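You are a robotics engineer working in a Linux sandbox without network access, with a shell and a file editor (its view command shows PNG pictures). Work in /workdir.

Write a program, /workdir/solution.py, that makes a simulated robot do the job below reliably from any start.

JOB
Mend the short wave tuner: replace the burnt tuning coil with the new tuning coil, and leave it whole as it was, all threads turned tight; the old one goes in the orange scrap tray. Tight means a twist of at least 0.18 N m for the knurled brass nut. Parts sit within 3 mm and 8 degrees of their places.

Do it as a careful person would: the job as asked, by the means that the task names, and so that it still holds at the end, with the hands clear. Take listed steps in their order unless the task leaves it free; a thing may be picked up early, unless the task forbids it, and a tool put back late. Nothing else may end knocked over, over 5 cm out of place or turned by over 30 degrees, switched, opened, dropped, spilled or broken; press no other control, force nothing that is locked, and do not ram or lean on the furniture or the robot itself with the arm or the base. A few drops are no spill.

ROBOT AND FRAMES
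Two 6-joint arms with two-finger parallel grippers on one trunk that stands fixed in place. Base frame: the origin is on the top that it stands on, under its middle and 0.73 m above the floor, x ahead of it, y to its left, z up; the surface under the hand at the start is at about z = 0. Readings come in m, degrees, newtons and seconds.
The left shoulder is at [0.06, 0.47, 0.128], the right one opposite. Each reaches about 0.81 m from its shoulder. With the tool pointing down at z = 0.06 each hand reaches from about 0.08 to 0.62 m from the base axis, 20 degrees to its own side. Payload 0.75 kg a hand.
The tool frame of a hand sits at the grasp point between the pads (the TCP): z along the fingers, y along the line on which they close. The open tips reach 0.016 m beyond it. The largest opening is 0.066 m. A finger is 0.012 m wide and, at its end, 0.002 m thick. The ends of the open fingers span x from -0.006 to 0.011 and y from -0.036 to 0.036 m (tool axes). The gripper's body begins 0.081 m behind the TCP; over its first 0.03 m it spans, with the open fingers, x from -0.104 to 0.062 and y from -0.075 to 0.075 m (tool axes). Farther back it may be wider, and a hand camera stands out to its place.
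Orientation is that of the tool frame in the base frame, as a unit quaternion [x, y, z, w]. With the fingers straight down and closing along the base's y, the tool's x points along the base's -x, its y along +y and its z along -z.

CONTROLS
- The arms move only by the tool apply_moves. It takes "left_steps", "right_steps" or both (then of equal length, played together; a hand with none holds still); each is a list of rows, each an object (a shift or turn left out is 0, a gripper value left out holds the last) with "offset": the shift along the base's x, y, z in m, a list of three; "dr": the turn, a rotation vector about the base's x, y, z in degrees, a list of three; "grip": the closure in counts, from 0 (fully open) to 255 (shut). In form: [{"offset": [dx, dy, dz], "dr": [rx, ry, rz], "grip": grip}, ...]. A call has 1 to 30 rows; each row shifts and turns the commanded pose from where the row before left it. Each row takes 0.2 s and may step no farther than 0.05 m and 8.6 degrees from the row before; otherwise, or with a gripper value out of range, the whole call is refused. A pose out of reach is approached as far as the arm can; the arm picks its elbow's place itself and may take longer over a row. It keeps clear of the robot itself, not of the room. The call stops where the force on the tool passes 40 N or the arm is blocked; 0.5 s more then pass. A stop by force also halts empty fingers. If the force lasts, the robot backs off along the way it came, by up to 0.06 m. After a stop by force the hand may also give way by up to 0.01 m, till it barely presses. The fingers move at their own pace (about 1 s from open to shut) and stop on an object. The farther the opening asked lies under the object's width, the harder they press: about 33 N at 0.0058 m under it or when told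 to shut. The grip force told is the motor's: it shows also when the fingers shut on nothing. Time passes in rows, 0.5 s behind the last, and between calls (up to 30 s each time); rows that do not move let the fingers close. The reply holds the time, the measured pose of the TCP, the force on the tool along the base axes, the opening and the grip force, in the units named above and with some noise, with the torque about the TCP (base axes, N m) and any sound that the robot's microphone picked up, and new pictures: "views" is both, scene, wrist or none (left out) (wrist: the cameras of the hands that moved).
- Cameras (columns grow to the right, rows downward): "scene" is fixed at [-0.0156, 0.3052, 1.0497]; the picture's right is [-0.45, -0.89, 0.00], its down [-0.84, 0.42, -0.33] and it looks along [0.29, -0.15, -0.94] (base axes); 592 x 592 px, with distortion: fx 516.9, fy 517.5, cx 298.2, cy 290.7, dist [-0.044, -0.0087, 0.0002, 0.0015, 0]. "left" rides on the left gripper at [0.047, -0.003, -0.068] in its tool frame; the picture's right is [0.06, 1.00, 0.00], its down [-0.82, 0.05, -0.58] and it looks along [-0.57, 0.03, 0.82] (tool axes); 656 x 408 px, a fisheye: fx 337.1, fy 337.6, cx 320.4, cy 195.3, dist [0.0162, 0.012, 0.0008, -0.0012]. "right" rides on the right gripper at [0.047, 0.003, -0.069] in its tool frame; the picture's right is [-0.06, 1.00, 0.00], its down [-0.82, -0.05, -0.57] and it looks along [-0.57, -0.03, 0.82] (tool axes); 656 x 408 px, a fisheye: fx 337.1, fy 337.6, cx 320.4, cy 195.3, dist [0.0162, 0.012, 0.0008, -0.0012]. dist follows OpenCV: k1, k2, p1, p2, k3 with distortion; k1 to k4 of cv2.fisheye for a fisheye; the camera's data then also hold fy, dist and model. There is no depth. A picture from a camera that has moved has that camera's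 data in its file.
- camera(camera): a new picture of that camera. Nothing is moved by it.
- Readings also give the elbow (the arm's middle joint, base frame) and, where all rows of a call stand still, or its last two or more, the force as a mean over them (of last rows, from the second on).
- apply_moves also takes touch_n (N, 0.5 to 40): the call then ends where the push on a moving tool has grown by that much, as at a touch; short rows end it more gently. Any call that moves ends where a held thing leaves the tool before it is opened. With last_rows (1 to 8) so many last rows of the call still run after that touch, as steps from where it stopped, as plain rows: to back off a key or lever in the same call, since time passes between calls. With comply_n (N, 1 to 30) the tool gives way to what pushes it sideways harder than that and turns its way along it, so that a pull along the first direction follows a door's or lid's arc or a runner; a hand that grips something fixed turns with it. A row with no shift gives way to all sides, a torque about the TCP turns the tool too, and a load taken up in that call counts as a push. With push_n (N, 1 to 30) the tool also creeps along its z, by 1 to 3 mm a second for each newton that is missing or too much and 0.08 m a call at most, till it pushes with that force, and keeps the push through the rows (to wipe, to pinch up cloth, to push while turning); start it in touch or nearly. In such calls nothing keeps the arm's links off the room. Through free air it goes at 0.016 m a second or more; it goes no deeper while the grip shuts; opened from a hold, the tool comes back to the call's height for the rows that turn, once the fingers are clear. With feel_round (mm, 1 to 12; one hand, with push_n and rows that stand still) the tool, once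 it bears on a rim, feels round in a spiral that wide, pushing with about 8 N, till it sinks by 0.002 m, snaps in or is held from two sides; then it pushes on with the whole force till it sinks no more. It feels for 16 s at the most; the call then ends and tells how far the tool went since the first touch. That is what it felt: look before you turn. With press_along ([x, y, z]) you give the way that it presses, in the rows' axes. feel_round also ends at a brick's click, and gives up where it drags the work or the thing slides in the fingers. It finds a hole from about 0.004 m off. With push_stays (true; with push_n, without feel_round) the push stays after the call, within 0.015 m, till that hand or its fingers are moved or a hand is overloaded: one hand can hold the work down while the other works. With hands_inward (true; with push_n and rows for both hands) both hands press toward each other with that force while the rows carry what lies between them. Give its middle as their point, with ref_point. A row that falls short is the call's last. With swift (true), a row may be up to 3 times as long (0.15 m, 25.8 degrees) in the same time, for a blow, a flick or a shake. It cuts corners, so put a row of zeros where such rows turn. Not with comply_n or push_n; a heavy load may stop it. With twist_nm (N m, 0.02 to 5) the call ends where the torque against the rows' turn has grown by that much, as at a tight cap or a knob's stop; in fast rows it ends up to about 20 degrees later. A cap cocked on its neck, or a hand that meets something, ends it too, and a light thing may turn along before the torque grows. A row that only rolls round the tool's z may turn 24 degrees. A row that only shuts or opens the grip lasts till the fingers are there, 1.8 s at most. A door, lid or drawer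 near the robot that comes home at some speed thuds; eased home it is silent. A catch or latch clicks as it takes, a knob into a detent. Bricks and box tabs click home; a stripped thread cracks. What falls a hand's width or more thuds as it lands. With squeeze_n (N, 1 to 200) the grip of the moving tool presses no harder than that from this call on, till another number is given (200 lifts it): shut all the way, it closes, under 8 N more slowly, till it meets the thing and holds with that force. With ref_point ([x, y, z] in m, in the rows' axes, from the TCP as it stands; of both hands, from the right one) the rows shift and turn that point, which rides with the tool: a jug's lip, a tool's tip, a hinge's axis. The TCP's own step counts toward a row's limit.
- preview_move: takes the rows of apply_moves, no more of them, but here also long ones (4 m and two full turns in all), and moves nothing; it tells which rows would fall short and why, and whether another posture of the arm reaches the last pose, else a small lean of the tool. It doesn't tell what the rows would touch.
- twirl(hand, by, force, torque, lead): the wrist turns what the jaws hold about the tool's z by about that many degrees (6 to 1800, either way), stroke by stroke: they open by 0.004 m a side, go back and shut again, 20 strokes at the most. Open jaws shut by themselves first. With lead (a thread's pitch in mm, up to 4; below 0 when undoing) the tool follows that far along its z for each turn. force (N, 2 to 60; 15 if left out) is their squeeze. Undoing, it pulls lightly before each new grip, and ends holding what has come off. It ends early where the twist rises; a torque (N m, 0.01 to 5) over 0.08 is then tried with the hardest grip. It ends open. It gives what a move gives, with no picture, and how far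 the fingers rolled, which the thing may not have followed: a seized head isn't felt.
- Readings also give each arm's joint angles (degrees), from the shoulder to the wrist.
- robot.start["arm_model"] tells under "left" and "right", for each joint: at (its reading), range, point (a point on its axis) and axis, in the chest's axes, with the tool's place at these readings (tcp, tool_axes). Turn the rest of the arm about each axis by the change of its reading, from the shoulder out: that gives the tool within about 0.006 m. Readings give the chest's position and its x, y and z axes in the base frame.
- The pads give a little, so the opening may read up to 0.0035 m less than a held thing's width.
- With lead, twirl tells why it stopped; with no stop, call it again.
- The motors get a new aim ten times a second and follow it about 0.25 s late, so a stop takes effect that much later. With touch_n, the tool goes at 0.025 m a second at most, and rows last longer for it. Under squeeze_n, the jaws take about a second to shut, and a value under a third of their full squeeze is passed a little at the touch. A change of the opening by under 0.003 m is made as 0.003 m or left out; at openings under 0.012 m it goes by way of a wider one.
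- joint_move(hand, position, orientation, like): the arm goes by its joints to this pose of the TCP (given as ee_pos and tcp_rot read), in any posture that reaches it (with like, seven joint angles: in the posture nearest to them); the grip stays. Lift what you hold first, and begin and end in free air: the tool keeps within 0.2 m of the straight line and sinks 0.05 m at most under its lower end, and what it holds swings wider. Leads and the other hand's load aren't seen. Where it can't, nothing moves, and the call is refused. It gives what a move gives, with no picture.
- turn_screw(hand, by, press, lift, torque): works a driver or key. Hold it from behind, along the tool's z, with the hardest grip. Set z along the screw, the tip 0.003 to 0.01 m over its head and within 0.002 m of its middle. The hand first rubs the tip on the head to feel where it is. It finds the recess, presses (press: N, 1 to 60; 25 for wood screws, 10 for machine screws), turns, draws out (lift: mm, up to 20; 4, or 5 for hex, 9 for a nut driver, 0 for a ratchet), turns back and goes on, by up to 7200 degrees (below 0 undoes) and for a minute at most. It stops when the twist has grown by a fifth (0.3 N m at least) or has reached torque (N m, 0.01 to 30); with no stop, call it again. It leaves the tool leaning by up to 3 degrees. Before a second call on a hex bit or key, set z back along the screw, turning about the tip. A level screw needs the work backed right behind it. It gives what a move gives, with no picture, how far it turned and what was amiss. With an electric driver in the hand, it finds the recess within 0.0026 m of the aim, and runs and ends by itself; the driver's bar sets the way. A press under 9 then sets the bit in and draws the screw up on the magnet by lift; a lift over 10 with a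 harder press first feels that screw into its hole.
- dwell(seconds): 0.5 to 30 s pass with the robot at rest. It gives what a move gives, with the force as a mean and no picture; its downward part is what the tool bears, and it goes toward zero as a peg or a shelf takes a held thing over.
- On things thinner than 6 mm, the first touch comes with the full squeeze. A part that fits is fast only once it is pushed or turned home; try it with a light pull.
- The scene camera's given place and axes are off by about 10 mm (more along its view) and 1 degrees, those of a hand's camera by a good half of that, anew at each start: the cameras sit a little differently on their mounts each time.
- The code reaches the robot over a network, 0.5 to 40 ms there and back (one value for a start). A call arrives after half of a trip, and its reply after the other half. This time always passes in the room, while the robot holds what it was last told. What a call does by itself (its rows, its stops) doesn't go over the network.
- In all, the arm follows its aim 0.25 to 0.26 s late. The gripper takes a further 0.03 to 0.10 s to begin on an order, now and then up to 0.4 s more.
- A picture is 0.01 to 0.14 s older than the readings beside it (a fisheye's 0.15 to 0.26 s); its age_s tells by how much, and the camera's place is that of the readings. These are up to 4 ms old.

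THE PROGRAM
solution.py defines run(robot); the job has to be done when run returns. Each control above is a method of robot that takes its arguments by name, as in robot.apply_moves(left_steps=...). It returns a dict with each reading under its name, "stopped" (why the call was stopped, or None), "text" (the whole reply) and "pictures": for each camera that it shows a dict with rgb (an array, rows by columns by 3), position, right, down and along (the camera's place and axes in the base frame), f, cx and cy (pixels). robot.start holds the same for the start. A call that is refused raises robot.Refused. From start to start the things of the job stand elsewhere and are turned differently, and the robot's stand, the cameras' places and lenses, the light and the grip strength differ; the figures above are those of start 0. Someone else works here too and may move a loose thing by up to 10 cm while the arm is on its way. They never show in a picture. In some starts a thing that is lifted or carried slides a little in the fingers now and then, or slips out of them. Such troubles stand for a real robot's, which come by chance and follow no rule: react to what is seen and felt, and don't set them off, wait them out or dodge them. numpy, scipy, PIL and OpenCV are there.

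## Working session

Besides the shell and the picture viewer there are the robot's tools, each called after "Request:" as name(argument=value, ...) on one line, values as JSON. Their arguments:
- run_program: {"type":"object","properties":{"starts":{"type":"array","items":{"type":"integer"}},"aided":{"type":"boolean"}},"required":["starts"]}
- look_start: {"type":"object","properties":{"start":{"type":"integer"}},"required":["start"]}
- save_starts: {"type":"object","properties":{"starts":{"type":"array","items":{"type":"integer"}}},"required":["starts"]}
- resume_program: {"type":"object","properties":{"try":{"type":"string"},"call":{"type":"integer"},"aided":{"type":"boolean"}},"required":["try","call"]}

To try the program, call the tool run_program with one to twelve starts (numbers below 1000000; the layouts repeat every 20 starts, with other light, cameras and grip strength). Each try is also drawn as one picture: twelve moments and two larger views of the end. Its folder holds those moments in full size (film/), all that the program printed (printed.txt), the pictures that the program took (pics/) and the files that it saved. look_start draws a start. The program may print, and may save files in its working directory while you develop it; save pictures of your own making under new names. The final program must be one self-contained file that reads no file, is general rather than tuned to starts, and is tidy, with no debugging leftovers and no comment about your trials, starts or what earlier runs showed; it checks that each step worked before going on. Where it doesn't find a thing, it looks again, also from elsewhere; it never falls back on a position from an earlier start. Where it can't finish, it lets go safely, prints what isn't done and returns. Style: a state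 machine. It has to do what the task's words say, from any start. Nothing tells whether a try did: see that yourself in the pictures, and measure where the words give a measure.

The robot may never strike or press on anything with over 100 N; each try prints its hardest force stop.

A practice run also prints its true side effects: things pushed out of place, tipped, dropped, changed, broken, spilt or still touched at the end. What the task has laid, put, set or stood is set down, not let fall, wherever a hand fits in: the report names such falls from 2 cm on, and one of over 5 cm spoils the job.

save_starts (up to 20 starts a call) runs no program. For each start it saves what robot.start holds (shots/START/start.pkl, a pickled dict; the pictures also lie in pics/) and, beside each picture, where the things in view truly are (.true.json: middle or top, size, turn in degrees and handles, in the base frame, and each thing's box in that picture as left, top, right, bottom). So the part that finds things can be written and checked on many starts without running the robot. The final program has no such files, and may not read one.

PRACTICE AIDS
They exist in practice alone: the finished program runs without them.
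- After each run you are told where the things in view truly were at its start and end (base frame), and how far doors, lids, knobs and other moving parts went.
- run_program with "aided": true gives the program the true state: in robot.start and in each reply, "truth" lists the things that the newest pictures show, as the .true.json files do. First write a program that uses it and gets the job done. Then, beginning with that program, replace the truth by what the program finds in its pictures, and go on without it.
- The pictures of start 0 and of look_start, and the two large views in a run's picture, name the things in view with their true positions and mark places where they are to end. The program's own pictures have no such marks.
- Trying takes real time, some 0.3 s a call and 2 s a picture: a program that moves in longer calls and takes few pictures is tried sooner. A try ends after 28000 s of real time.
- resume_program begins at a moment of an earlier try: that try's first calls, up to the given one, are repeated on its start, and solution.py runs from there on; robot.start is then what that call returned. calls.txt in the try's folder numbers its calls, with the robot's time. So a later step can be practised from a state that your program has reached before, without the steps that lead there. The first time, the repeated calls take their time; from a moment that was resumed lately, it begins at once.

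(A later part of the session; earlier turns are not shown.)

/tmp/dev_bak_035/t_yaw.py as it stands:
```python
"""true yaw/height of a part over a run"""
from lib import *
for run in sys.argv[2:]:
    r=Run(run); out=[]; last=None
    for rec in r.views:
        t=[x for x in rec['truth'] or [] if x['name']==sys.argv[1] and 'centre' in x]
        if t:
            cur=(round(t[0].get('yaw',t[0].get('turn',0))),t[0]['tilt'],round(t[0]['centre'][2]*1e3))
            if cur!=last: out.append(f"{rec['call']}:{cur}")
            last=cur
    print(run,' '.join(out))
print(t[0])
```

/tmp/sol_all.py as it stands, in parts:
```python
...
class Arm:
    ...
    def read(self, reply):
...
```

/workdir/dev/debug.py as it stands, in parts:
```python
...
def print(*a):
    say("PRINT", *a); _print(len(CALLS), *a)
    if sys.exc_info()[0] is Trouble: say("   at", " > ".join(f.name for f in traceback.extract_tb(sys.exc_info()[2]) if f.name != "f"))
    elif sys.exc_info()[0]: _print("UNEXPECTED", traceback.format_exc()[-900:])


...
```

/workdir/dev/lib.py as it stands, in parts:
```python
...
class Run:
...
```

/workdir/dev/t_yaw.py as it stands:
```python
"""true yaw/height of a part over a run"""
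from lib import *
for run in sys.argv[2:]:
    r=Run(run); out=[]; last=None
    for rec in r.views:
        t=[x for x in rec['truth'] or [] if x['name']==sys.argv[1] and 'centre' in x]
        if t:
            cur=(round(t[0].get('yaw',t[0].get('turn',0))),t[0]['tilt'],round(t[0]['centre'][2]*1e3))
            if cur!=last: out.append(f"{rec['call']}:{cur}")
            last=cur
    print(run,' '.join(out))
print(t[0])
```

```bash
cd /workdir/dev; export PYTHONPATH=.:$PYTHONPATH; cat > t_seat.py <<'E'
"""true angle of the nut past engagement + 6 turns; and first undo"""
from lib import *
for p in sorted(glob.glob(f'../runs/{sys.argv[1]}_*/views.pkl')):
    n=p.split('/')[2]; R=Run(n); L=open(f'../runs/{n}/log.txt').read().split('\n')
    t0=[int(l[:4]) for l in L if 'STATE tighten_nut' in l]
    if not t0: print(n,'-'); continue
    ys=[]
    for v in R.views:
        t={x['name']:x for x in v['truth'] or [] if 'centre' in x}
        if v['call']>t0[-1] and 'knurled brass nut' in t: ys.append(t['knurled brass nut']['yaw']-t.get('tuner case',{'yaw':-90})['yaw'])
    d=-np.diff(ys); d=(d+20)%360-20
    print(n,'past',round(d.sum()-2160),d.round(),[l[11:] for l in L if 'nut took' in l][-1:])
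E
python3 t_seat.py '03[3-6]' | cut -c1-190; grep -h '!!' ../runs/03[56]*/log.txt | cut -c6- | sort | uniq -c | sort -rn | head
```

```text
033_start101 past 12 [  2. 290.  -1. 289. 295.   0. 288. 304. 291. 289. 123.   2.] ['The nut took 0.29 N m, and 0.36 N m in a new grip, after 6.1 turns.']
033_start111 past 22 [ -1. 282. 290. 291. 290. 294. 288. 304. 141.   3.] ['The nut took 0.27 N m, and 0.32 N m in a new grip, after 6.1 turns.']
033_start112 past 16 [  0. 278. 289. 296. 287. 297.  -3. 289. 299. 140.   0.   4.] ['The nut took 0.30 N m, and 0.39 N m in a new grip, after 6.2 turns.']
033_start114 past 12 [  0. 292. 283. 289. 294. 289. 295. 292. 134.   4.] ['The nut took 0.28 N m, and 0.34 N m in a new grip, after 6.0 turns.']
033_start115 past 29 [  0. 287. 301. 285. 292. 284. 288. 294. 154.   4.] ['The nut took 0.33 N m, and 0.33 N m in a new grip, after 6.2 turns.']
033_start117 past 14 [  0. 297. 281. 290. 292. 294. 291. 290. 135.   4.] ['The nut took 0.31 N m, and 0.33 N m in a new grip, after 6.0 turns.']
033_start122 past 17 [  0. 290. 289. 290. 301. 290. 289. 289. 136.   3.] ['The nut took 0.34 N m, and 0.43 N m in a new grip, after 6.0 turns.']
033_start123 past 10 [  0. 289. 290. 292. 288. 295. 288. 297. 131.   0.] ['The nut took 0.31 N m, and 0.29 N m in a new grip, after 6.1 turns.']
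033_start125 past 12 [  0. 290. 295. 289. 298. 290. 296. 290. 123.   1.] ['The nut took 0.32 N m, and 0.31 N m in a new grip, after 6.0 turns.']
033_start126 past 24 [  0. 287. 290. 294. 289. 296. 288. 297. 141.   2.] ['The nut took 0.32 N m, and 0.35 N m in a new grip, after 6.2 turns.']
033_start130 past 12 [  0. 287. 289. 293. 287. 297. 252. 290. 174.   3.] ['The nut took 0.29 N m, and 0.35 N m in a new grip, after 6.3 turns.']
033_start136 past 14 [  0. 290. 289. 293. 289. 297. 289. 294. 130.   3.] ['The nut took 0.30 N m, and 0.40 N m in a new grip, after 6.1 turns.']
034_start101 past 12 [  0. 280. 299. 291. 292. 295. 304. 287. 122.   2.] ['The nut took 0.29 N m, and 0.30 N m in a new grip, after 6.1 turns.']
034_start114 past 10 [  0. 282. 289. 292. 297. 298. 301. 288. 121.   2.] ['The nut took 0.31 N m, and 0.33 N m in a new grip, after 6.1 turns.']
034_start124 past 10 [  0. 288. 307. 291. 290. 298. 296. 297. 101.   2.] ['The nut took 0.28 N m, and 0.28 N m in a new grip, after 6.1 turns.']
034_start127 past 26 [  0. 294.   0. 302. 290. 297. 300. 294. 293. 114.   2.] ['The nut took 0.31 N m, and 0.32 N m in a new grip, after 6.1 turns.']
034_start130 past 4 [  1. 286. 297. 296. 299. 286. 299. 286. 114.   0.] ['The nut took 0.29 N m, and 0.28 N m in a new grip, after 6.1 turns.']
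034_start131 past 11 [  0. 289. 288.  68.   0. 299. 291. 295. 304. 298.  -1.  38.   2.] ['The nut took 0.29 N m, and 0.29 N m in a new grip, after 6.1 turns.']
034_start135 past 26 [  0. 299. 288. 299. 287. 299. 279.   0. 298. 135.   2.] ['The nut took 0.31 N m, and 0.33 N m in a new grip, after 6.2 turns.']
034_start138 past 11 [  0. 290. 296. 300. 287. 298. 287. 291. 120.   2.] ['The nut took 0.28 N m, and 0.35 N m in a new grip, after 6.1 turns.']
035_start115 past 25 [  0. 292. 302. 299. 290. 287. 296. 299. 117.   3.] ['The nut took 0.28 N m, and 0.33 N m in a new grip, after 6.2 turns.']
035_start135 past 17 [  0. 279. 289. 302. 298. 288. 303. 295. 123.   0.] ['The nut took 0.28 N m, and 0.30 N m in a new grip, after 6.1 turns.']
035_start137 past 25 [ -1. 286. 292. 285. 289. 291. 288. 304. 149.   2.] ['The nut took 0.32 N m, and 0.32 N m in a new grip, after 6.2 turns.']
035_start139 past 12 [  0. 283. 289. 300. 290. 289. 289. 300. 131.   1.] ['The nut took 0.30 N m, and 0.38 N m in a new grip, after 6.2 turns.']
035_start141 past 21 [  1. 290. 306. 289. 294. 288. 306. 288. 118.   1.] ['The nut took 0.32 N m, and 0.30 N m in a new grip, after 6.0 turns.']
035_start143 past 25 [  0. 286. 298.  -1. 296. 299. 288. 306. 298. 114.   1.] ['The nut took 0.32 N m, and 0.31 N m in a new grip, after 6.2 turns.']
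035_start155 past 12 [ -2. 291. 296. 307. 296. 297. 309. 298.  78.   2.] ['The nut took 0.31 N m, and 0.33 N m in a new grip, after 6.0 turns.']
035_start175 past 21 [  0. 277. 297. 296. 300. 286. 299. 286.   0. 138.   2.] ['The nut took 0.28 N m, and 0.32 N m in a new grip, after 6.1 turns.']
036_start200 past 24 [  0. 286. 298. 280. 290. 292. 296. 289. 151.   2.] ['After 6.2 turns the nut took 0.32 N m, and 0.37 in a new grip.']
036_start201 past 29 [  0. 295. 301. 291. 289. 298. 288. 289. 137.   1.] ['After 6.1 turns the nut took 0.33 N m, and 0.39 in a new grip.']
036_start202 past 12 [  0. 288. 291. 286. 290.   0.   0. 290. 289. 295. 142.   1.] ['After 6.2 turns the nut took 0.29 N m, and 0.32 in a new grip.']
036_start203 past 24 [  0. 286. 298. 296. 302. 287. 297. 295. 122.   1.] ['After 6.1 turns the nut took 0.33 N m, and 0.31 in a new grip.']
036_start204 past 11 [  0. 287. 299. 286. 298. 295. 300. 291. 114.   1.] ['After 6.0 turns the nut took 0.30 N m, and 0.32 in a new grip.']
036_start205 past 11 [  0. 298. 291. 296. 305. 289. 294. 280. 116.   2.] ['After 6.1 turns the nut took 0.28 N m, and 0.33 in a new grip.']
036_start206 past 13 [  0. 292. 294. 287. 299. 287. 297. 296. 119.   2.] ['After 6.0 turns the nut took 0.31 N m, and 0.32 in a new grip.']
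036_start207 past 32 [  0. 291. 295. 300. 298. 289. 303. 287. 128.   1.] ['After 6.1 turns the nut took 0.32 N m, and 0.31 in a new grip.']
036_start208 past 22 [  0. 280. 298. 293. 299. 288. 299. 285. 138.   2.] ['After 6.2 turns the nut took 0.29 N m, and 0.36 in a new grip.']
036_start209 past 26 [  0. 296. 295. 300. 286. 304. 297. 289. 118.   1.] ['After 6.2 turns the nut took 0.31 N m, and 0.35 in a new grip.']
     18 !! ['heard: snap']
     18 !! ['heard: pop']
```

```bash
cd /workdir/dev; export PYTHONPATH=.:$PYTHONPATH; python3 - <<'E'
from lib import *
for n in ('034_start130','033_start123','034_start124'):
    R=Run(n); L=open(f'../runs/{n}/log.txt').read().split('\n')
    t0=[int(l[:4]) for l in L if 'STATE tighten_nut' in l][-1]
    o=[]
    for v in R.views:
        t={x['name']:x for x in v['truth'] or [] if 'centre' in x}
        if v['call']>t0-30 and 'knurled brass nut' in t: o.append((v['call'],t['knurled brass nut']['yaw'],t.get('tuner case',{}).get('yaw'),t.get('screening can',{}).get('yaw')))
    print(n,t0,o)
E
./L 034_start130 820 860 100 | grep -v settle | tail -26
```

```text
034_start130 484 [(475, -94.0, -93.0, -16.0), (484, -95.0, -93.0, -16.0), (488, -95.0, -93.0, -16.0), (498, -96.0, -93.0, -16.0), (543, -22.0, -93.0, -16.0), (590, 41.0, -93.0, -16.0), (633, 105.0, -93.0, -16.0), (679, 166.0, -93.0, -16.0), (722, -120.0, -93.0, -16.0), (768, -59.0, -93.0, -16.0), (814, 15.0, -93.0, -16.0), (843, -99.0, -93.0, -16.0), (859, -99.0, -93.0, -16.0)]
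033_start123 423 [(396, -95.0, -91.0, -91.0), (400, -95.0, -91.0, -91.0), (413, -95.0, -91.0, -91.0), (423, -96.0, -91.0, -91.0), (427, -96.0, -91.0, -91.0), (435, -96.0, -91.0, -91.0), (476, -25.0, -91.0, -91.0), (521, 45.0, -91.0, -91.0), (562, 113.0, -91.0, -91.0), (603, -175.0, -91.0, -91.0), (644, -110.0, -91.0, -91.0), (689, -38.0, -91.0, -91.0), (732, 25.0, -91.0, -91.0), (765, -106.0, -91.0, -91.0), (782, -106.0, -91.0, -91.0)]
034_start124 433 [(409, -95.0, -90.0, -91.0), (412, -50.0, -90.0, -91.0), (416, -49.0, -90.0, -91.0), (425, -38.0, -90.0, -91.0), (433, -38.0, -90.0, -91.0), (437, -38.0, -90.0, -91.0), (450, -38.0, -90.0, -91.0), (498, 34.0, -90.0, -91.0), (545, 87.0, -90.0, -91.0), (587, 156.0, -90.0, -91.0), (631, -134.0, -90.0, -91.0), (676, -72.0, -90.0, -91.0), (719, -8.0, -90.0, -91.0), (764, 55.0, -90.0, -91.0), (790, -46.0, -90.0, -91.0), (809, -48.0, -90.0, -91.0)]
 828   roll 9.0 r w 25.0 up 5.4 tw 0.08 load [  0.6  -0.4 141.3]
 829   roll 9.0 r w 25.0 up 6.7 tw 0.12 load [  0.5  -0.5 141.2]
 830   roll 8.9 r w 25.0 up 6.6 tw 0.06 load [  0.3  -0.8 141.3]
 831   roll 9.0 r w 25.0 up 8.5 tw 0.07 load [  0.2  -0.9 141.3]
 832   roll 9.0 r w 25.0 up 8.4 tw 0.09 load [  0.1  -1.  141.3]
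 833   roll 9.0 r w 25.0 up 7.7 tw 0.18 load [ -0.1  -1.  141.2]
 834   roll 7.2 r w 25.0 up 6.4 tw 0.24 load [ -0.1  -1.1 141.2]
 835   roll 5.1 r w 25.0 up 9.0 tw 0.34 load [ -0.3  -1.  141.1]
 836   roll 1.7 r w 25.0 up 9.8 tw 0.37 load [ -0.5  -1.1 141.1]
 837   roll 1.0 r w 25.0 up 7.7 tw 0.39 load [ -0.4  -1.  141.1]
 838   exert [0. 0. 0.] r w 25.0 up 5.8 tw 0.02 load [ -0.4  -1.  141.1]
 841   roll -114.0 r w 40.0 up -0.6 tw -0.06 tool [ -0.5  -1.1 153.3]
 843   tuner True 1 102/0.76 rod moved in view [-0.   0.2  0. ] err [ 3.9 -5.6  0. ] tilt 0/0
 843   see nut 76/0.84 [342.5 -49.5 141.5] rod err [ 2.7 -5.5  1. ] tilt 2/0
 847 gripped r w 24.2 up 0.2 tw -0.09 load [  0.   -0.1 141.5]
 848   exert [-0. -0. -1.] r w 24.2 up 3.3 tw -0.11 load [  0.   -0.  141.5]
 849   roll 2.0 r w 23.9 up 4.5 tw 0.05 load [  0.3   0.1 141.5]
 850   roll 4.0 r w 23.6 up 8.5 tw 0.17 load [  0.8   0.3 141.4]
 851   roll 4.0 r w 23.5 up 7.1 tw 0.37 load [  0.5   0.3 141.2]
 852   roll 1.0 r w 23.6 up 7.3 tw 0.38 load [  0.6   0.3 141.3]
 852 PRINT The nut took 0.29 N m, and 0.28 N m in a new grip, after 6.1 turns.
 853   exert [0. 0. 0.] r w 23.6 up 4.6 tw 0.02 load [  0.6   0.3 141.3]
 855 STATE check_work
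 859   tuner True 1 171/0.98 rod moved in view [ 0.5 -0.6  0.3] err [ 4.  -6.2  0. ] tilt 0/0
 859   see nut 77/0.87 [342.5 -50.2 141.4] rod err [ 2.4 -6.3  0.9] tilt 1/0
 860 PRINT The tuner is mended.
```

```bash
cd /workdir/dev; export PYTHONPATH=.:$PYTHONPATH; python3 - <<'E'
from lib import *
for n in ('034_start130','036_start207','036_start201','036_start205'):
    R=Run(n); L=open(f'../runs/{n}/log.txt').read().split('\n')
    t0=[int(l[:4]) for l in L if 'STATE tighten_nut' in l][-1]
    o=[]
    for v in R.views:
        t={x['name']:x for x in v['truth'] or [] if 'centre' in x}
        if t0-70<v['call']<t0+70 and 'knurled brass nut' in t: o.append((v['call'],t['knurled brass nut']['yaw'],t['knurled brass nut']['centre'][2],t['knurled brass nut']['tilt']))
    print(n,t0,o)
E
./L 034_start130 455 505 130 | grep -v settle; ./L 034_start130 812 828 100
```

```text
034_start130 484 [(426, -85.0, 0.007, 0), (429, -85.0, 0.007, 0), (433, -85.0, 0.007, 0), (446, -86.0, 0.053, 1), (449, -89.0, 0.159, 2), (453, -89.0, 0.151, 0), (475, -94.0, 0.14, 0), (484, -95.0, 0.14, 0), (488, -95.0, 0.14, 0), (498, -96.0, 0.14, 0), (543, -22.0, 0.139, 0)]
036_start207 482 [(422, -116.0, 0.007, 0), (425, -116.0, 0.007, 0), (429, -116.0, 0.007, 0), (439, -115.0, 0.052, 0), (442, -69.0, 0.162, 2), (446, -69.0, 0.151, 1), (474, -68.0, 0.14, 0), (482, -68.0, 0.14, 0), (486, -68.0, 0.14, 0), (497, -68.0, 0.14, 0), (546, 1.0, 0.14, 0)]
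036_start201 462 [(402, -101.0, 0.007, 0), (417, -101.0, 0.007, 0), (420, -101.0, 0.007, 0), (424, -101.0, 0.007, 0), (434, -101.0, 0.05, 0), (437, -86.0, 0.164, 1), (441, -85.0, 0.15, 0), (453, -86.0, 0.141, 1), (462, -85.0, 0.14, 0), (466, -85.0, 0.14, 0), (476, -85.0, 0.14, 0), (520, -20.0, 0.14, 0)]
036_start205 465 [(402, -67.0, 0.053, 0), (405, -97.0, 0.163, 2), (409, -97.0, 0.152, 2), (437, -97.0, 0.149, 1), (457, -98.0, 0.14, 0), (465, -98.0, 0.14, 0), (469, -98.0, 0.14, 0), (478, -98.0, 0.14, 0), (522, -36.0, 0.139, 0)]
 466   feel -7.4 False 5 r w 24.8 up 6.3 tw -0.00 load [  0.6   1.9 155.3]
 473   feel -6.6 True 5 r w 24.1 up 3.0 tw 0.02 load [ -0.9  -1.3 148. ]
 475   hold True 4 57/0.84 change [-0.5  0.1 -0.3  0.1  0.9 -0. ] err [ 2.6 -6.3  1.8] tilt 2/0
 477   feel -7.8 False 2 r w 24.0 up 6.5 tw 0.08 load [ -0.7  -0.7 148.2]
 477 lowered 1.7 r w 24.0 up 6.5 tw 0.08 load [ -0.7  -0.7 148.2]
 478   exert [0. 0. 0.] r w 24.0 up 3.3 tw 0.05 load [ -0.7  -0.8 148.3]
 480 STATE lay_on_nut
 484   tuner True 1 150/0.98 rod moved in view [ 0.6 -0.7  0.2] err [ 3.9 -6.3  0. ] tilt 0/0
 484   see nut 82/0.89 [342.4 -50.2 146.8] rod err [ 3.4 -6.3  0.3] tilt 1/0
 484 STATE tighten_nut
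 484 plan nut ('right', 0, array([55.4, 31.1, 58.9,  3.4, 89.4,  0.1]))
 488   tuner True 1 121/0.88 rod moved in view [-0.2  0.1  0.4] err [ 3.9 -6.   0. ] tilt 0/0
 488   see nut 79/0.88 [342.1 -50.  147.3] rod err [ 3.1 -6.   0.8] tilt 0/0
 492 gripped r w 24.0 up 2.1 tw 0.06 load [ -0.9   0.2 147.3]
 493   exert [0. 0. 0.] r w 23.8 up 3.9 tw -0.01 load [ -0.9   0.3 147.3]
 496   roll -145.6 r w 39.8 up -1.0 tw -0.04 tool [ -1.6  -1.9 163.2]
 498   tuner True 1 88/0.77 rod moved in view [-0.5  0.2  0. ] err [ 3.6 -6.   0. ] tilt 0/0
 498   see nut 80/0.89 [342.1 -49.8 147.5] rod err [ 3.3 -5.8  1. ] tilt 1/0
 503 gripped r w 23.8 up 5.9 tw 0.03 load [ -0.4  -0.1 147.5]
 504   exert [-0. -0. -1.] r w 23.8 up 9.1 tw -0.02 load [ -0.5  -0.1 147.5]
 505   roll 2.0 r w 23.6 up 1.4 tw 0.07 load [ -0.5  -0.2 147.5]
 812   roll -298.3 r w 40.6 up -1.5 tw -0.05 tool [ -0.8   1.2 152.9]
 814   tuner True 1 95/0.71 rod moved in view [-0.1  0.   0. ] err [ 4.1 -5.8  0. ] tilt 0/0
 814   see nut 79/0.88 [342.4 -49.7 141.7] rod err [ 2.6 -5.7  0.2] tilt 2/0
 819   settle 5 [ 1.  -0.5 -1.7  0.5 -0.8 -0.3]
 820 gripped r w 25.1 up 3.0 tw -0.03 load [  0.5   0.4 141.7]
 821   exert [-0. -0. -1.] r w 25.0 up 2.8 tw -0.02 load [  0.5   0.5 141.6]
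 822   roll 2.0 r w 25.0 up 8.0 tw 0.10 load [  0.6   0.5 141.6]
 823   roll 9.0 r w 25.0 up 5.5 tw 0.06 load [  0.6   0.4 141.6]
 824   roll 9.0 r w 25.0 up 2.2 tw 0.06 load [  0.6   0.2 141.5]
 825   roll 9.0 r w 25.0 up 9.6 tw 0.06 load [  0.7   0.  141.4]
 826   roll 9.0 r w 25.0 up 6.9 tw 0.10 load [  0.8  -0.  141.4]
 827   roll 9.0 r w 25.0 up 7.5 tw 0.08 load [  0.7  -0.3 141.3]
 828   roll 9.0 r w 25.0 up 5.4 tw 0.08 load [  0.6  -0.4 141.3]
```

Request:
run_program(starts=[210,211,212,213,214,215,216,217,218,219], aided=true)

```text
start 210: the program ran to its end; ended at 890 s after 785 calls; force stops 0; side effects: none; picture: runs/037_start210/film.png
truly, at the start (base frame, m): screening can middle [0.345, -0.04, 0.092], turned -90.0 degrees; new tuning coil middle [0.294, 0.243, 0.026], turned 176.0 degrees; knurled brass nut middle [0.345, -0.04, 0.134], turned -90.0 degrees; orange scrap tray top [0.345, -0.28, 0.014], turned -90.0 degrees; tuner case middle [0.345, 0.0, 0.076], turned -90.0 degrees; orange scrap tray middle [0.345, -0.28, 0.025], turned -90.0 degrees; tuner repair board middle [0.365, 0.0, 0.01], turned -90.0 degrees; tuner leaflet middle [0.645, 0.228, 0.133], turned -90.0 degrees; blue antistatic t-shirt middle [0.635, -0.118, 0.049], its own corners (two of the hem, then the upper outer ends) [[0.543, -0.126, 0.01], [0.645, -0.098, 0.007], [0.554, -0.246, 0.017], [0.567, -0.058, 0.006]], the middle of its top edge [0.743, -0.149, 0.01], 12% lying open; washing basket middle [0.643, -0.14, 0.06], turned -90.0 degrees; yellow measuring lead middle [0.462, -0.472, 0.002]; black measuring lead middle [0.461, 0.472, 0.002]
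truly, at the end (base frame, m): screening can middle [0.344, -0.041, 0.092], turned -90.0 degrees; new tuning coil middle [0.345, -0.041, 0.088], turned 91.0 degrees; knurled brass nut middle [0.345, -0.041, 0.134], turned -135.0 degrees; burnt tuning coil middle [0.345, -0.284, 0.03], turned -180.0 degrees; orange scrap tray top [0.345, -0.281, 0.014], turned -90.0 degrees; orange scrap tray middle [0.345, -0.281, 0.025], turned -90.0 degrees; yellow measuring lead middle [0.462, -0.472, 0.002]; black measuring lead middle [0.461, 0.472, 0.002]; red measuring lead middle [0.461, 0.525, 0.002]; blue measuring lead middle [0.461, -0.525, 0.002]; yellow test plug middle [0.592, -0.458, 0.007], turned -90.0 degrees; black test plug middle [0.592, 0.458, 0.007], turned -90.0 degrees; yellow test plug middle [0.592, -0.486, 0.007], turned -90.0 degrees; black test plug middle [0.592, 0.486, 0.007], turned -90.0 degrees; blue test plug middle [0.592, -0.511, 0.007], turned -90.0 degrees; red test plug middle [0.592, 0.511, 0.007], turned -90.0 degrees
777 After 6.1 turns the nut took 0.34 N m, and 0.35 in a new grip.
785 The tuner is mended.

start 211: the program ran to its end; ended at 904 s after 792 calls; force stops 0; side effects: none; picture: runs/037_start211/film.png
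truly, at the start (base frame, m): screening can middle [0.345, -0.04, 0.092], turned -90.0 degrees; new tuning coil middle [0.384, 0.281, 0.026], turned 176.0 degrees; knurled brass nut middle [0.345, -0.04, 0.134], turned -90.0 degrees; orange scrap tray top [0.345, -0.28, 0.014], turned -90.0 degrees; tuner case middle [0.345, 0.0, 0.076], turned -90.0 degrees; tuner repair board middle [0.365, 0.0, 0.01], turned -90.0 degrees; orange scrap tray middle [0.345, -0.28, 0.025], turned -90.0 degrees; tuner leaflet middle [0.645, 0.228, 0.133], turned -90.0 degrees; blue antistatic t-shirt middle [0.635, -0.118, 0.049], its own corners (two of the hem, then the upper outer ends) [[0.543, -0.126, 0.01], [0.645, -0.098, 0.007], [0.554, -0.246, 0.017], [0.567, -0.058, 0.006]], the middle of its top edge [0.743, -0.149, 0.01], 12% lying open; washing basket middle [0.643, -0.14, 0.06], turned -90.0 degrees
truly, at the end (base frame, m): screening can middle [0.345, -0.041, 0.092], turned -91.0 degrees; new tuning coil middle [0.344, -0.041, 0.088], turned 90.0 degrees; knurled brass nut middle [0.344, -0.041, 0.134], turned -109.0 degrees; burnt tuning coil middle [0.347, -0.282, 0.03], turned -179.0 degrees; orange scrap tray top [0.344, -0.281, 0.014], turned -90.0 degrees; orange scrap tray middle [0.344, -0.281, 0.025], turned -90.0 degrees; yellow measuring lead middle [0.462, -0.472, 0.002]; black measuring lead middle [0.461, 0.472, 0.002]; blue measuring lead middle [0.461, -0.525, 0.002]; red measuring lead middle [0.461, 0.525, 0.002]; yellow test plug middle [0.592, -0.458, 0.007], turned -90.0 degrees; black test plug middle [0.592, 0.458, 0.007], turned -90.0 degrees; yellow test plug middle [0.592, -0.486, 0.007], turned -90.0 degrees; black test plug middle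 [0.592, 0.486, 0.007], turned -90.0 degrees; blue test plug middle [0.592, -0.511, 0.007], turned -90.0 degrees; red test plug middle [0.592, 0.511, 0.007], turned -90.0 degrees
245 Trouble in putting the new coil on the rod: the new coil is not where it was
784 After 6.2 turns the nut took 0.32 N m, and 0.36 in a new grip.
792 The tuner is mended.

start 212: the program ran to its end; ended at 1006 s after 867 calls; force stops 0; side effects: none; picture: runs/037_start212/film.png
truly, at the start (base frame, m): screening can middle [0.345, 0.01, 0.092], turned -90.0 degrees; new tuning coil middle [0.38, 0.281, 0.026], turned -2.0 degrees; knurled brass nut middle [0.345, 0.01, 0.134], turned -90.0 degrees; orange scrap tray top [0.345, -0.23, 0.014], turned -90.0 degrees; tuner case middle [0.345, 0.05, 0.076], turned -90.0 degrees; orange scrap tray middle [0.345, -0.23, 0.025], turned -90.0 degrees; tuner repair board middle [0.365, 0.05, 0.01], turned -90.0 degrees; blue antistatic t-shirt middle [0.635, -0.068, 0.049], its own corners (two of the hem, then the upper outer ends) [[0.543, -0.076, 0.01], [0.645, -0.048, 0.007], [0.554, -0.196, 0.017], [0.567, -0.008, 0.006]], the middle of its top edge [0.743, -0.099, 0.01], 12% lying open; tuner leaflet middle [0.645, 0.278, 0.133], turned -90.0 degrees; washing basket middle [0.643, -0.09, 0.06], turned -90.0 degrees; yellow measuring lead middle [0.462, -0.422, 0.002]
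truly, at the end (base frame, m): screening can middle [0.344, 0.01, 0.092], turned -56.0 degrees; knurled brass nut middle [0.343, 0.01, 0.134], turned -80.0 degrees; burnt tuning coil middle [0.34, -0.227, 0.03], turned 0.0 degrees; orange scrap tray top [0.345, -0.23, 0.014], turned -90.0 degrees; orange scrap tray middle [0.345, -0.23, 0.025], turned -90.0 degrees; yellow measuring lead middle [0.462, -0.422, 0.002]; blue measuring lead middle [0.461, -0.475, 0.002]; black measuring lead middle [0.461, 0.522, 0.002]; red measuring lead middle [0.461, 0.575, 0.002]; yellow test plug middle [0.592, -0.408, 0.007], turned -90.0 degrees; yellow test plug middle [0.592, -0.436, 0.007], turned -90.0 degrees; blue test plug middle [0.592, -0.461, 0.007], turned -90.0 degrees; blue test plug middle [0.592, -0.489, 0.007], turned -90.0 degrees; black test plug middle [0.592, 0.508, 0.007], turned -90.0 degrees; tuner case middle [0.344, 0.05, 0.076], turned -91.0 degrees; black test plug middle [0.592, 0.536, 0.007], turned -90.0 degrees
859 After 6.1 turns the nut took 0.30 N m, and 0.35 in a new grip.
867 The tuner is mended.

start 213: the program ran to its end; ended at 963 s after 842 calls; force stops 0; side effects: none; picture: runs/037_start213/film.png
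truly, at the start (base frame, m): screening can middle [0.345, -0.04, 0.092], turned -90.0 degrees; new tuning coil middle [0.363, 0.301, 0.026], turned -174.0 degrees; knurled brass nut middle [0.345, -0.04, 0.134], turned -90.0 degrees; orange scrap tray top [0.345, -0.28, 0.014], turned -90.0 degrees; tuner case middle [0.345, 0.0, 0.076], turned -90.0 degrees; orange scrap tray middle [0.345, -0.28, 0.025], turned -90.0 degrees; tuner repair board middle [0.365, 0.0, 0.01], turned -90.0 degrees; blue antistatic t-shirt middle [0.635, -0.118, 0.049], its own corners (two of the hem, then the upper outer ends) [[0.543, -0.126, 0.01], [0.645, -0.098, 0.007], [0.554, -0.246, 0.017], [0.567, -0.058, 0.006]], the middle of its top edge [0.743, -0.149, 0.01], 12% lying open; washing basket middle [0.643, -0.14, 0.06], turned -90.0 degrees; tuner leaflet middle [0.645, 0.228, 0.133], turned -90.0 degrees; yellow measuring lead middle [0.462, -0.472, 0.002]
truly, at the end (base frame, m): screening can middle [0.343, -0.042, 0.092], turned -90.0 degrees; new tuning coil middle [0.343, -0.042, 0.088], turned 88.0 degrees; knurled brass nut middle [0.343, -0.042, 0.134], turned -155.0 degrees; burnt tuning coil middle [0.35, -0.283, 0.03], turned 0.0 degrees; orange scrap tray top [0.344, -0.281, 0.014], turned -90.0 degrees; orange scrap tray middle [0.344, -0.281, 0.025], turned -90.0 degrees; black measuring lead middle [0.461, 0.472, 0.002]; yellow measuring lead middle [0.462, -0.472, 0.002]; red measuring lead middle [0.461, 0.525, 0.002]; blue measuring lead middle [0.461, -0.525, 0.002]; black test plug middle [0.592, 0.458, 0.007], turned -90.0 degrees; yellow test plug middle [0.592, -0.458, 0.007], turned -90.0 degrees; black test plug middle [0.592, 0.486, 0.007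], turned -90.0 degrees; yellow test plug middle [0.592, -0.486, 0.007], turned -90.0 degrees; red test plug middle [0.592, 0.511, 0.007], turned -90.0 degrees; blue test plug middle [0.592, -0.511, 0.007], turned -90.0 degrees
834 After 6.1 turns the nut took 0.31 N m, and 0.32 in a new grip.
842 The tuner is mended.

start 214: the program ran to its end; ended at 1040 s after 903 calls; force stops 0; side effects: none; picture: runs/037_start214/film.png
truly, at the start (base frame, m): screening can middle [0.345, 0.06, 0.092], turned -90.0 degrees; new tuning coil middle [0.279, 0.228, 0.026], turned -174.0 degrees; knurled brass nut middle [0.345, 0.06, 0.134], turned -90.0 degrees; orange scrap tray top [0.345, -0.18, 0.014], turned -90.0 degrees; tuner case middle [0.345, 0.1, 0.076], turned -90.0 degrees; orange scrap tray middle [0.345, -0.18, 0.025], turned -90.0 degrees; tuner repair board middle [0.365, 0.1, 0.01], turned -90.0 degrees; blue antistatic t-shirt middle [0.635, -0.018, 0.049], its own corners (two of the hem, then the upper outer ends) [[0.543, -0.026, 0.01], [0.645, 0.002, 0.007], [0.554, -0.146, 0.017], [0.567, 0.042, 0.006]], the middle of its top edge [0.743, -0.049, 0.01], 12% lying open; tuner leaflet middle [0.645, 0.328, 0.133], turned -90.0 degrees; washing basket middle [0.643, -0.04, 0.06], turned -90.0 degrees
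truly, at the end (base frame, m): screening can middle [0.344, 0.059, 0.092], turned -91.0 degrees; knurled brass nut middle [0.343, 0.059, 0.134], turned 154.0 degrees; burnt tuning coil middle [0.344, -0.182, 0.03], turned 0.0 degrees; orange scrap tray top [0.345, -0.18, 0.014], turned -90.0 degrees; blue measuring lead middle [0.461, -0.425, 0.002]; yellow measuring lead middle [0.462, -0.372, 0.002]; orange scrap tray middle [0.345, -0.18, 0.025], turned -90.0 degrees; black measuring lead middle [0.461, 0.572, 0.002]; tuner case middle [0.344, 0.099, 0.076], turned -91.0 degrees; red measuring lead middle [0.461, 0.625, 0.002]; tuner repair board middle [0.365, 0.099, 0.01], turned -90.0 degrees; blue test plug middle [0.592, -0.411, 0.007], turned -90.0 degrees; yellow test plug middle [0.592, -0.386, 0.007], turned -90.0 degrees; blue test plug middle [0.592, -0.439, 0.007], turned -90.0 degrees; yellow test plug middle [0.592, -0.358, 0.007], turned -90.0 degrees; tuner leaflet middle [0.645, 0.328, 0.133], turned -90.0 degrees
443 Trouble in putting the nut on the rod: the nut is not where it was
895 After 6.1 turns the nut took 0.31 N m, and 0.35 in a new grip.
903 The tuner is mended.

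start 215: the program ran to its end; ended at 970 s after 842 calls; force stops 0; side effects: none; picture: runs/037_start215/film.png
truly, at the start (base frame, m): screening can middle [0.345, -0.09, 0.092], turned -90.0 degrees; new tuning coil middle [0.329, 0.136, 0.026], turned -114.0 degrees; knurled brass nut middle [0.345, -0.09, 0.134], turned -90.0 degrees; orange scrap tray top [0.345, -0.33, 0.014], turned -90.0 degrees; tuner case middle [0.345, -0.05, 0.076], turned -90.0 degrees; tuner repair board middle [0.365, -0.05, 0.01], turned -90.0 degrees; orange scrap tray middle [0.345, -0.33, 0.025], turned -90.0 degrees; tuner leaflet middle [0.645, 0.178, 0.133], turned -90.0 degrees; blue antistatic t-shirt middle [0.635, -0.168, 0.049], its own corners (two of the hem, then the upper outer ends) [[0.543, -0.176, 0.01], [0.645, -0.148, 0.007], [0.554, -0.296, 0.017], [0.567, -0.108, 0.006]], the middle of its top edge [0.743, -0.199, 0.01], 12% lying open
truly, at the end (base frame, m): screening can middle [0.344, -0.091, 0.092], turned -87.0 degrees; new tuning coil middle [0.344, -0.091, 0.088], turned -89.0 degrees; knurled brass nut middle [0.344, -0.091, 0.134], turned -82.0 degrees; burnt tuning coil middle [0.347, -0.335, 0.03], turned 0.0 degrees; orange scrap tray top [0.345, -0.331, 0.014], turned -90.0 degrees; orange scrap tray middle [0.345, -0.331, 0.025], turned -90.0 degrees; black measuring lead middle [0.461, 0.422, 0.002]; red measuring lead middle [0.461, 0.475, 0.002]; yellow measuring lead middle [0.462, -0.522, 0.002]; blue measuring lead middle [0.461, -0.575, 0.002]; black test plug middle [0.592, 0.408, 0.007], turned -90.0 degrees; black test plug middle [0.592, 0.436, 0.007], turned -90.0 degrees; red test plug middle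 [0.592, 0.461, 0.007], turned -90.0 degrees; red test plug middle [0.592, 0.489, 0.007], turned -90.0 degrees; yellow test plug middle [0.592, -0.508, 0.007], turned -90.0 degrees; yellow test plug middle [0.592, -0.536, 0.007], turned -90.0 degrees
348 Trouble in putting the can back: the can has left the fingers
834 After 6.0 turns the nut took 0.38 N m, and 0.29 in a new grip.
842 The tuner is mended.

start 216: the program ran to its end; ended at 932 s after 813 calls; force stops 0; side effects: none; picture: runs/037_start216/film.png
truly, at the start (base frame, m): screening can middle [0.345, 0.06, 0.092], turned -90.0 degrees; new tuning coil middle [0.382, 0.266, 0.026], turned 176.0 degrees; knurled brass nut middle [0.345, 0.06, 0.134], turned -90.0 degrees; orange scrap tray top [0.345, -0.18, 0.014], turned -90.0 degrees; tuner case middle [0.345, 0.1, 0.076], turned -90.0 degrees; orange scrap tray middle [0.345, -0.18, 0.025], turned -90.0 degrees; tuner repair board middle [0.365, 0.1, 0.01], turned -90.0 degrees; tuner leaflet middle [0.645, 0.328, 0.133], turned -90.0 degrees; blue antistatic t-shirt middle [0.635, -0.018, 0.049], its own corners (two of the hem, then the upper outer ends) [[0.543, -0.026, 0.01], [0.645, 0.002, 0.007], [0.554, -0.146, 0.017], [0.567, 0.042, 0.006]], the middle of its top edge [0.743, -0.049, 0.01], 12% lying open; washing basket middle [0.643, -0.04, 0.06], turned -90.0 degrees
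truly, at the end (base frame, m): screening can middle [0.345, 0.059, 0.092], turned -87.0 degrees; knurled brass nut middle [0.345, 0.059, 0.134], turned -61.0 degrees; burnt tuning coil middle [0.342, -0.184, 0.03], turned 0.0 degrees; orange scrap tray top [0.345, -0.181, 0.014], turned -90.0 degrees; blue measuring lead middle [0.461, -0.425, 0.002]; yellow measuring lead middle [0.462, -0.372, 0.002]; orange scrap tray middle [0.345, -0.181, 0.025], turned -90.0 degrees; black measuring lead middle [0.461, 0.572, 0.002]; tuner case middle [0.345, 0.099, 0.076], turned -90.0 degrees; red measuring lead middle [0.461, 0.625, 0.002]; blue test plug middle [0.592, -0.411, 0.007], turned -90.0 degrees; yellow test plug middle [0.592, -0.386, 0.007], turned -90.0 degrees; tuner repair board middle [0.365, 0.099, 0.01], turned -90.0 degrees; blue test plug middle [0.592, -0.439, 0.007], turned -90.0 degrees; yellow test plug middle [0.592, -0.358, 0.007], turned -90.0 degrees; tuner leaflet middle [0.645, 0.328, 0.133], turned -90.0 degrees
805 After 6.1 turns the nut took 0.31 N m, and 0.36 in a new grip.
813 The tuner is mended.

start 217: the program ran to its end; ended at 1040 s after 867 calls; force stops 0; side effects: none; picture: runs/037_start217/film.png
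truly, at the start (base frame, m): screening can middle [0.345, -0.09, 0.092], turned -90.0 degrees; new tuning coil middle [0.292, 0.147, 0.026], turned 180.0 degrees; knurled brass nut middle [0.345, -0.09, 0.134], turned -90.0 degrees; orange scrap tray top [0.345, -0.33, 0.014], turned -90.0 degrees; tuner case middle [0.345, -0.05, 0.076], turned -90.0 degrees; orange scrap tray middle [0.345, -0.33, 0.025], turned -90.0 degrees; tuner repair board middle [0.365, -0.05, 0.01], turned -90.0 degrees; blue antistatic t-shirt middle [0.635, -0.168, 0.049], its own corners (two of the hem, then the upper outer ends) [[0.543, -0.176, 0.01], [0.645, -0.148, 0.007], [0.554, -0.296, 0.017], [0.567, -0.108, 0.006]], the middle of its top edge [0.743, -0.199, 0.01], 12% lying open; washing basket middle [0.643, -0.19, 0.06], turned -90.0 degrees; tuner leaflet middle [0.645, 0.178, 0.133], turned -90.0 degrees
truly, at the end (base frame, m): screening can middle [0.344, -0.092, 0.092], turned -93.0 degrees; new tuning coil middle [0.344, -0.091, 0.088], turned 90.0 degrees; knurled brass nut middle [0.344, -0.091, 0.134], turned 132.0 degrees; burnt tuning coil middle [0.347, -0.335, 0.03], turned -1.0 degrees; orange scrap tray top [0.345, -0.331, 0.014], turned -90.0 degrees; orange scrap tray middle [0.345, -0.331, 0.025], turned -90.0 degrees; black measuring lead middle [0.461, 0.422, 0.002]; red measuring lead middle [0.461, 0.475, 0.002]; yellow measuring lead middle [0.462, -0.522, 0.002]; blue measuring lead middle [0.461, -0.575, 0.002]; black test plug middle [0.592, 0.408, 0.007], turned -90.0 degrees; black test plug middle [0.592, 0.436, 0.007], turned -90.0 degrees; red test plug middle [0.592, 0.461, 0.007], turned -90.0 degrees; red test plug middle [0.592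, 0.489, 0.007], turned -90.0 degrees; yellow test plug middle [0.592, -0.508, 0.007], turned -90.0 degrees; yellow test plug middle [0.592, -0.536, 0.007], turned -90.0 degrees
265 Trouble in putting the new coil on the rod: the new coil is not where it was
420 Trouble in putting the nut on the rod: the nut has left the fingers
859 After 6.1 turns the nut took 0.29 N m, and 0.29 in a new grip.
867 The tuner is mended.

start 218: the program ran to its end; ended at 971 s after 847 calls; force stops 1, the hardest at 40 N; side effects: none; picture: runs/037_start218/film.png
truly, at the start (base frame, m): screening can middle [0.345, 0.06, 0.092], turned -90.0 degrees; new tuning coil middle [0.273, 0.231, 0.026], turned -174.0 degrees; knurled brass nut middle [0.345, 0.06, 0.134], turned -90.0 degrees; orange scrap tray top [0.345, -0.18, 0.014], turned -90.0 degrees; tuner case middle [0.345, 0.1, 0.076], turned -90.0 degrees; orange scrap tray middle [0.345, -0.18, 0.025], turned -90.0 degrees; tuner repair board middle [0.365, 0.1, 0.01], turned -90.0 degrees; blue antistatic t-shirt middle [0.635, -0.018, 0.049], its own corners (two of the hem, then the upper outer ends) [[0.543, -0.026, 0.01], [0.645, 0.002, 0.007], [0.554, -0.146, 0.017], [0.567, 0.042, 0.006]], the middle of its top edge [0.743, -0.049, 0.01], 12% lying open; yellow measuring lead middle [0.462, -0.372, 0.002]; washing basket middle [0.643, -0.04, 0.06], turned -90.0 degrees; tuner leaflet middle [0.645, 0.328, 0.133], turned -90.0 degrees; blue measuring lead middle [0.461, -0.425, 0.002]
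truly, at the end (base frame, m): screening can middle [0.345, 0.06, 0.092], turned -90.0 degrees; knurled brass nut middle [0.344, 0.061, 0.134], turned -111.0 degrees; burnt tuning coil middle [0.345, -0.181, 0.03], turned 0.0 degrees; orange scrap tray top [0.345, -0.18, 0.014], turned -90.0 degrees; blue measuring lead middle [0.461, -0.425, 0.002]; yellow measuring lead middle [0.462, -0.372, 0.002]; orange scrap tray middle [0.345, -0.18, 0.025], turned -90.0 degrees; black measuring lead middle [0.461, 0.572, 0.002]; tuner case middle [0.344, 0.101, 0.076], turned -90.0 degrees; red measuring lead middle [0.461, 0.625, 0.002]; tuner repair board middle [0.365, 0.1, 0.01], turned -90.0 degrees; blue test plug middle [0.592, -0.411, 0.007], turned -90.0 degrees; yellow test plug middle [0.592, -0.386, 0.007], turned -90.0 degrees; blue test plug middle [0.592, -0.439, 0.007], turned -90.0 degrees; yellow test plug middle [0.592, -0.358, 0.007], turned -90.0 degrees; tuner leaflet middle [0.645, 0.328, 0.133], turned -90.0 degrees
839 After 6.1 turns the nut took 0.32 N m, and 0.36 in a new grip.
847 The tuner is mended.

start 219: the program ran to its end; ended at 999 s after 868 calls; force stops 0; side effects: none; picture: runs/037_start219/film.png
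truly, at the start (base frame, m): screening can middle [0.345, -0.09, 0.092], turned -90.0 degrees; new tuning coil middle [0.364, 0.26, 0.026], turned 175.0 degrees; knurled brass nut middle [0.345, -0.09, 0.134], turned -90.0 degrees; orange scrap tray top [0.345, -0.33, 0.014], turned -90.0 degrees; tuner case middle [0.345, -0.05, 0.076], turned -90.0 degrees; orange scrap tray middle [0.345, -0.33, 0.025], turned -90.0 degrees; tuner repair board middle [0.365, -0.05, 0.01], turned -90.0 degrees; blue antistatic t-shirt middle [0.635, -0.168, 0.049], its own corners (two of the hem, then the upper outer ends) [[0.543, -0.176, 0.01], [0.645, -0.148, 0.007], [0.554, -0.296, 0.017], [0.567, -0.108, 0.006]], the middle of its top edge [0.743, -0.199, 0.01], 12% lying open; washing basket middle [0.643, -0.19, 0.06], turned -90.0 degrees; yellow measuring lead middle [0.462, -0.522, 0.002]; tuner leaflet middle [0.645, 0.178, 0.133], turned -90.0 degrees; blue measuring lead middle [0.461, -0.575, 0.002]; yellow test plug middle [0.592, -0.508, 0.007], turned -90.0 degrees
truly, at the end (base frame, m): screening can middle [0.346, -0.091, 0.092], turned -90.0 degrees; new tuning coil middle [0.345, -0.091, 0.088], turned 91.0 degrees; knurled brass nut middle [0.345, -0.091, 0.134], turned -114.0 degrees; burnt tuning coil middle [0.341, -0.33, 0.03], turned 180.0 degrees; orange scrap tray top [0.345, -0.33, 0.014], turned -90.0 degrees; orange scrap tray middle [0.345, -0.33, 0.025], turned -90.0 degrees; black measuring lead middle [0.461, 0.422, 0.002]; red measuring lead middle [0.461, 0.475, 0.002]; yellow measuring lead middle [0.462, -0.522, 0.002]; blue measuring lead middle [0.461, -0.575, 0.002]; black test plug middle [0.592, 0.408, 0.007], turned -90.0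 degrees; black test plug middle [0.592, 0.436, 0.007], turned -90.0 degrees; red test plug middle [0.592, 0.461, 0.007], turned -90.0 degrees; red test plug middle [0.592, 0.489, 0.007], turned -90.0 degrees; yellow test plug middle [0.592, -0.508, 0.007], turned -90.0 degrees; yellow test plug middle [0.592, -0.536, 0.007], turned -90.0 degrees
860 After 6.1 turns the nut took 0.29 N m, and 0.36 in a new grip.
868 The tuner is mended.
```

```bash
cd /workdir/dev; export PYTHONPATH=.:$PYTHONPATH; grep -n -m1 -B22 -A12 'stopped' ../runs/037_start218/log.txt | cut -d: -f2- | cut -c1-210 | sed 's/^[0-9]*-//'; python3 t_yaw.py "screening can" 037_start212 | head -1 | cut -c1-400; python3 t_seat.py 037 | cut -c1-30
```

```text
 354   roll -89.8 l w 30.8 up 0.9 tw -0.06 load [  0.1   0.9 126.2]
 356 view 46 left
 356   hold True 9 66/0.66 change [ 0.3  0.2 -0.1  0.   1.1  0. ] err [-1.6  1.4  0.1] tilt 1/0
 356   stripe -88.9
 357   roll 0.0 l w 30.8 up -0.4 tw -0.04 load [ -0.3   1.1 126.2]
 363   feel -12.0 False 6 l w 30.8 up 8.2 tw -0.10 load [ -0.5   0.3 120. ]
 364   exert [-0. -0. -8.] l w 30.8 up 9.8 tw -0.02 load [ -0.6   0.3 120. ]
 365   exert [ -0.  -0. -10.] l w 30.8 up 15.4 tw -0.06 load [ -0.8   0.1 119.8]
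 366   exert [ -0.  -0. -12.] l w 30.8 up 14.1 tw -0.04 load [ -0.9  -0.1 119.8]
 367   exert [ -0.  -0. -14.] l w 30.6 up 16.5 tw -0.02 load [ -0.9  -0.  119.6]
 368   exert [ -0.  -0. -16.] l w 30.6 up 16.8 tw 0.01 load [ -1.   -0.  119.6]
 369   exert [ -0.  -0. -18.] l w 30.6 up 18.9 tw -0.05 load [ -1.2  -0.2 119.5]
 370   exert [ -0.  -0. -20.] l w 30.6 up 20.7 tw -0.02 load [ -1.4  -0.3 119.3]
 371   exert [ -0.  -0. -22.] l w 30.6 up 22.5 tw 0.00 load [ -1.4  -0.3 119.3]
 372   exert [ -0.  -0. -24.] l w 30.6 up 24.0 tw 0.10 load [ -1.5  -0.3 119.2]
 373   exert [ -0.  -0. -26.] l w 30.6 up 26.2 tw 0.09 load [ -1.5  -0.3 119.2]
 374   exert [ -0.  -0. -28.] l w 30.6 up 30.3 tw 0.15 load [ -1.6  -0.5 118.5]
 375   exert [ -0.  -0. -30.] l w 30.6 up 29.8 tw 0.14 load [ -1.7  -0.4 118.4]
 376   exert [ -0.  -0. -32.] l w 30.6 up 29.9 tw 0.14 load [ -1.6  -0.4 117.8]
 377   exert [ -0.  -0. -34.] l w 30.6 up 31.8 tw 0.14 load [ -1.9  -0.3 116.5]
 378   exert [ -0.  -0. -36.] l w 31.0 up 31.1 tw 0.17 load [ -1.8  -0.4 114. ]
 379   exert [ -0.  -0. -38.] l w 30.6 up 34.7 tw 0.19 load [ -2.2  -0.5 110.4]
 380 !! ['heard: snap', 'stops so far: 1, the hardest at 40 N', 'stopped in row 2 (left hand): the force on the tool passed its limit at 40 N (the readings are from after the stop); the commanded pose is now th
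 380   exert [ -0.  -0. -40.] l w 30.6 up 2.7 tw 0.07 load [ -2.   -0.4 109.9]
 1, the hardest at 40 N']
 381   exert [0. 0. 0.] l w 30.6 up 0.8 tw 0.16 load [ -2.   -0.4 109.9]
 1, the hardest at 40 N']
 1, the hardest at 40 N']
 383 STATE put_on_can
 1, the hardest at 40 N']
 1, the hardest at 40 N']
 385   reset aim [-0.2 -0.3 -0.1 -0.1  0.2 -0.2]
 1, the hardest at 40 N']
 1, the hardest at 40 N']
 388 view 47 right
037_start212 1:(-90, 0, 92) 114:(-91, 0, 92) 179:(-90, 2, 191) 182:(-90, 0, 87) 190:(-90, 0, 46) 373:(-89, 0, 89) 376:(-90, 1, 187) 380:(-90, 0, 109) 393:(-90, 0, 98) 401:(-89, 0, 92) 642:(-86, 0, 92) 685:(-80, 0, 92) 732:(-74, 0, 92) 777:(-58, 0, 92) 820:(-56, 0, 92)
037_start210 past 28 [ -1. 297
037_start211 past 12 [  0. 282
037_start212 past 24 [ -1. 298
037_start213 past 11 [  0. 281
037_start214 past 11 [  0. 296
037_start215 past 14 [  0. 287
037_start216 past 11 [  0. 290
037_start217 past 26 [  0. 279
037_start218 past 13 [  0. 291
037_start219 past 12 [ -1. 284
```

```bash
cd /workdir/dev; ./L 037_start215 338 365 170; echo; ./L 037_start217 408 440 170
```

```text
 339   settle 1 [ 0.2  0.1 -0.2 -0.2  0.2  0.1]
 340 gripped r w 52.7 up 4.6 tw 0.03 load [-100.8 -128.    82.6]
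 344   feel 7.0 True 4 r w 52.7 up -0.6 tw 0.01 load [-100.  -127.7   89. ]
 347   hold True 3 93/0.90 change [ 0.5  0.1 -0.2  0.2  0.5 -0. ] err [ 2.1 -3.3  1.6] tilt 0/0
 348 !! ['stopped in row 4 (right hand): the held thing left the tool; the commanded pose is now the measured one']
 348 PRINT Trouble in putting the can back: the can has left the fingers
 348    at run > put_on_can > lay_on > slip_on > look_past_load > travel > follow > command > check_hold
 348 STATE recover
 351   reset aim [-0.1 -0.2 -0.4  0.2  0.4 -0.1]
 354   see burnt coil 23/0.55 [ 351.2 -313.8   28. ]  err [ 5.2 -8.8 -1.1] tilt 92/90
 354   see can 0/0.00 None  
 357   see nut 63/1.00 [ 160.5 -175.3   13.2]  err [ 2.5 -2.3 -0.3] tilt 1/0
 357   see can 102/0.80 [ 250.6 -215.3   82.3]  err [ 3.3 -3.   0.3] tilt 1/0
 357 STATE put_on_can
 360   see scrap tray 51/0.70 [ 346. -334.    0.]  err [ 1. -3.  0.] tilt 0/0
 360   see burnt coil 69/0.73 [ 352.1 -309.3   26.9]  err [ 5.3 -4.3 -1.8] tilt 92/90
 360   see nut 90/0.98 [ 160.4 -174.2   13.1]  err [ 2.5 -1.2 -0.4] tilt 0/0
 360   see can 108/0.82 [ 250.6 -214.9   82.3]  err [ 3.7 -2.6  0.3] tilt 1/0
 360 plan can ('right', 0, array([ 52.2,   0.3, 121.7,   4.2,  57.6, -11. ]))
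 363   see can 102/0.82 [ 250.3 -215.3   82.6]  err [ 3.3 -3.3  0.6] tilt 0/0
 365   settle 1 [ 0.1 -0.7 -0.5 -0.5  0.3  0.1]

 409   see nut 73/0.84 [ 155.  -171.1   13.1]  err [-5.   0.8 -0.4] tilt 1/0
 411   settle 1 [ 0.   0.5  0.6 -0.4  0.2 -0. ]
 412 gripped r w 23.5 up 2.2 tw 0.02 load [-186.   -81.5   13.1]
 416   feel 7.0 True 4 r w 23.5 up -1.4 tw -0.02 load [-184.7  -78.7   20.6]
 419   hold True 4 65/0.97 change [-0.8 -0.1 -0.6  0.2  0.5 -0. ] err [-4.1  0.1  0.9] tilt 0/0
 420 !! ['heard: thud', 'stopped in row 7 (right hand): the held thing left the tool; the commanded pose is now the measured one']
 420 PRINT Trouble in putting the nut on the rod: the nut has left the fingers
 420    at run > lay_on_nut > lay_on > slip_on > look_past_load > travel > follow > command > check_hold
 420 STATE recover
 423   reset aim [-0.3 -0.6  0.2 -0.   0.  -0.1]
 426   see nut 0/0.00 None  
 429   see nut 0/0.00 None  
 432   see scrap tray 69/0.82 [ 339.6 -331.2    0. ]  err [-5.4 -0.2  0. ] tilt 0/0
 432   see burnt coil 82/0.86 [ 344.9 -305.3   26.3]  err [-3.  -1.3 -3. ] tilt 91/90
 432   see nut 81/0.78 [ 240.1 -147.8   10.3]  err [-3.8  1.3 -0.2] tilt 179/180
 432 STATE lay_on_nut
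 435   see burnt coil 10/0.42 None  
 435   see nut 84/0.82 [ 239.4 -148.8   10.2]  err [-4.5  0.2 -0.3] tilt 179/180
 435 plan nut None
 435 plan nut None
 435 plan nut ('right', 140, array([ 76.3,  31.9,  93.1, -26.5,  84.5, -37.1]))
 439   see nut 89/0.87 [ 239.3 -149.9   10.2]  err [-4.8 -0.8 -0.3] tilt 179/180
```

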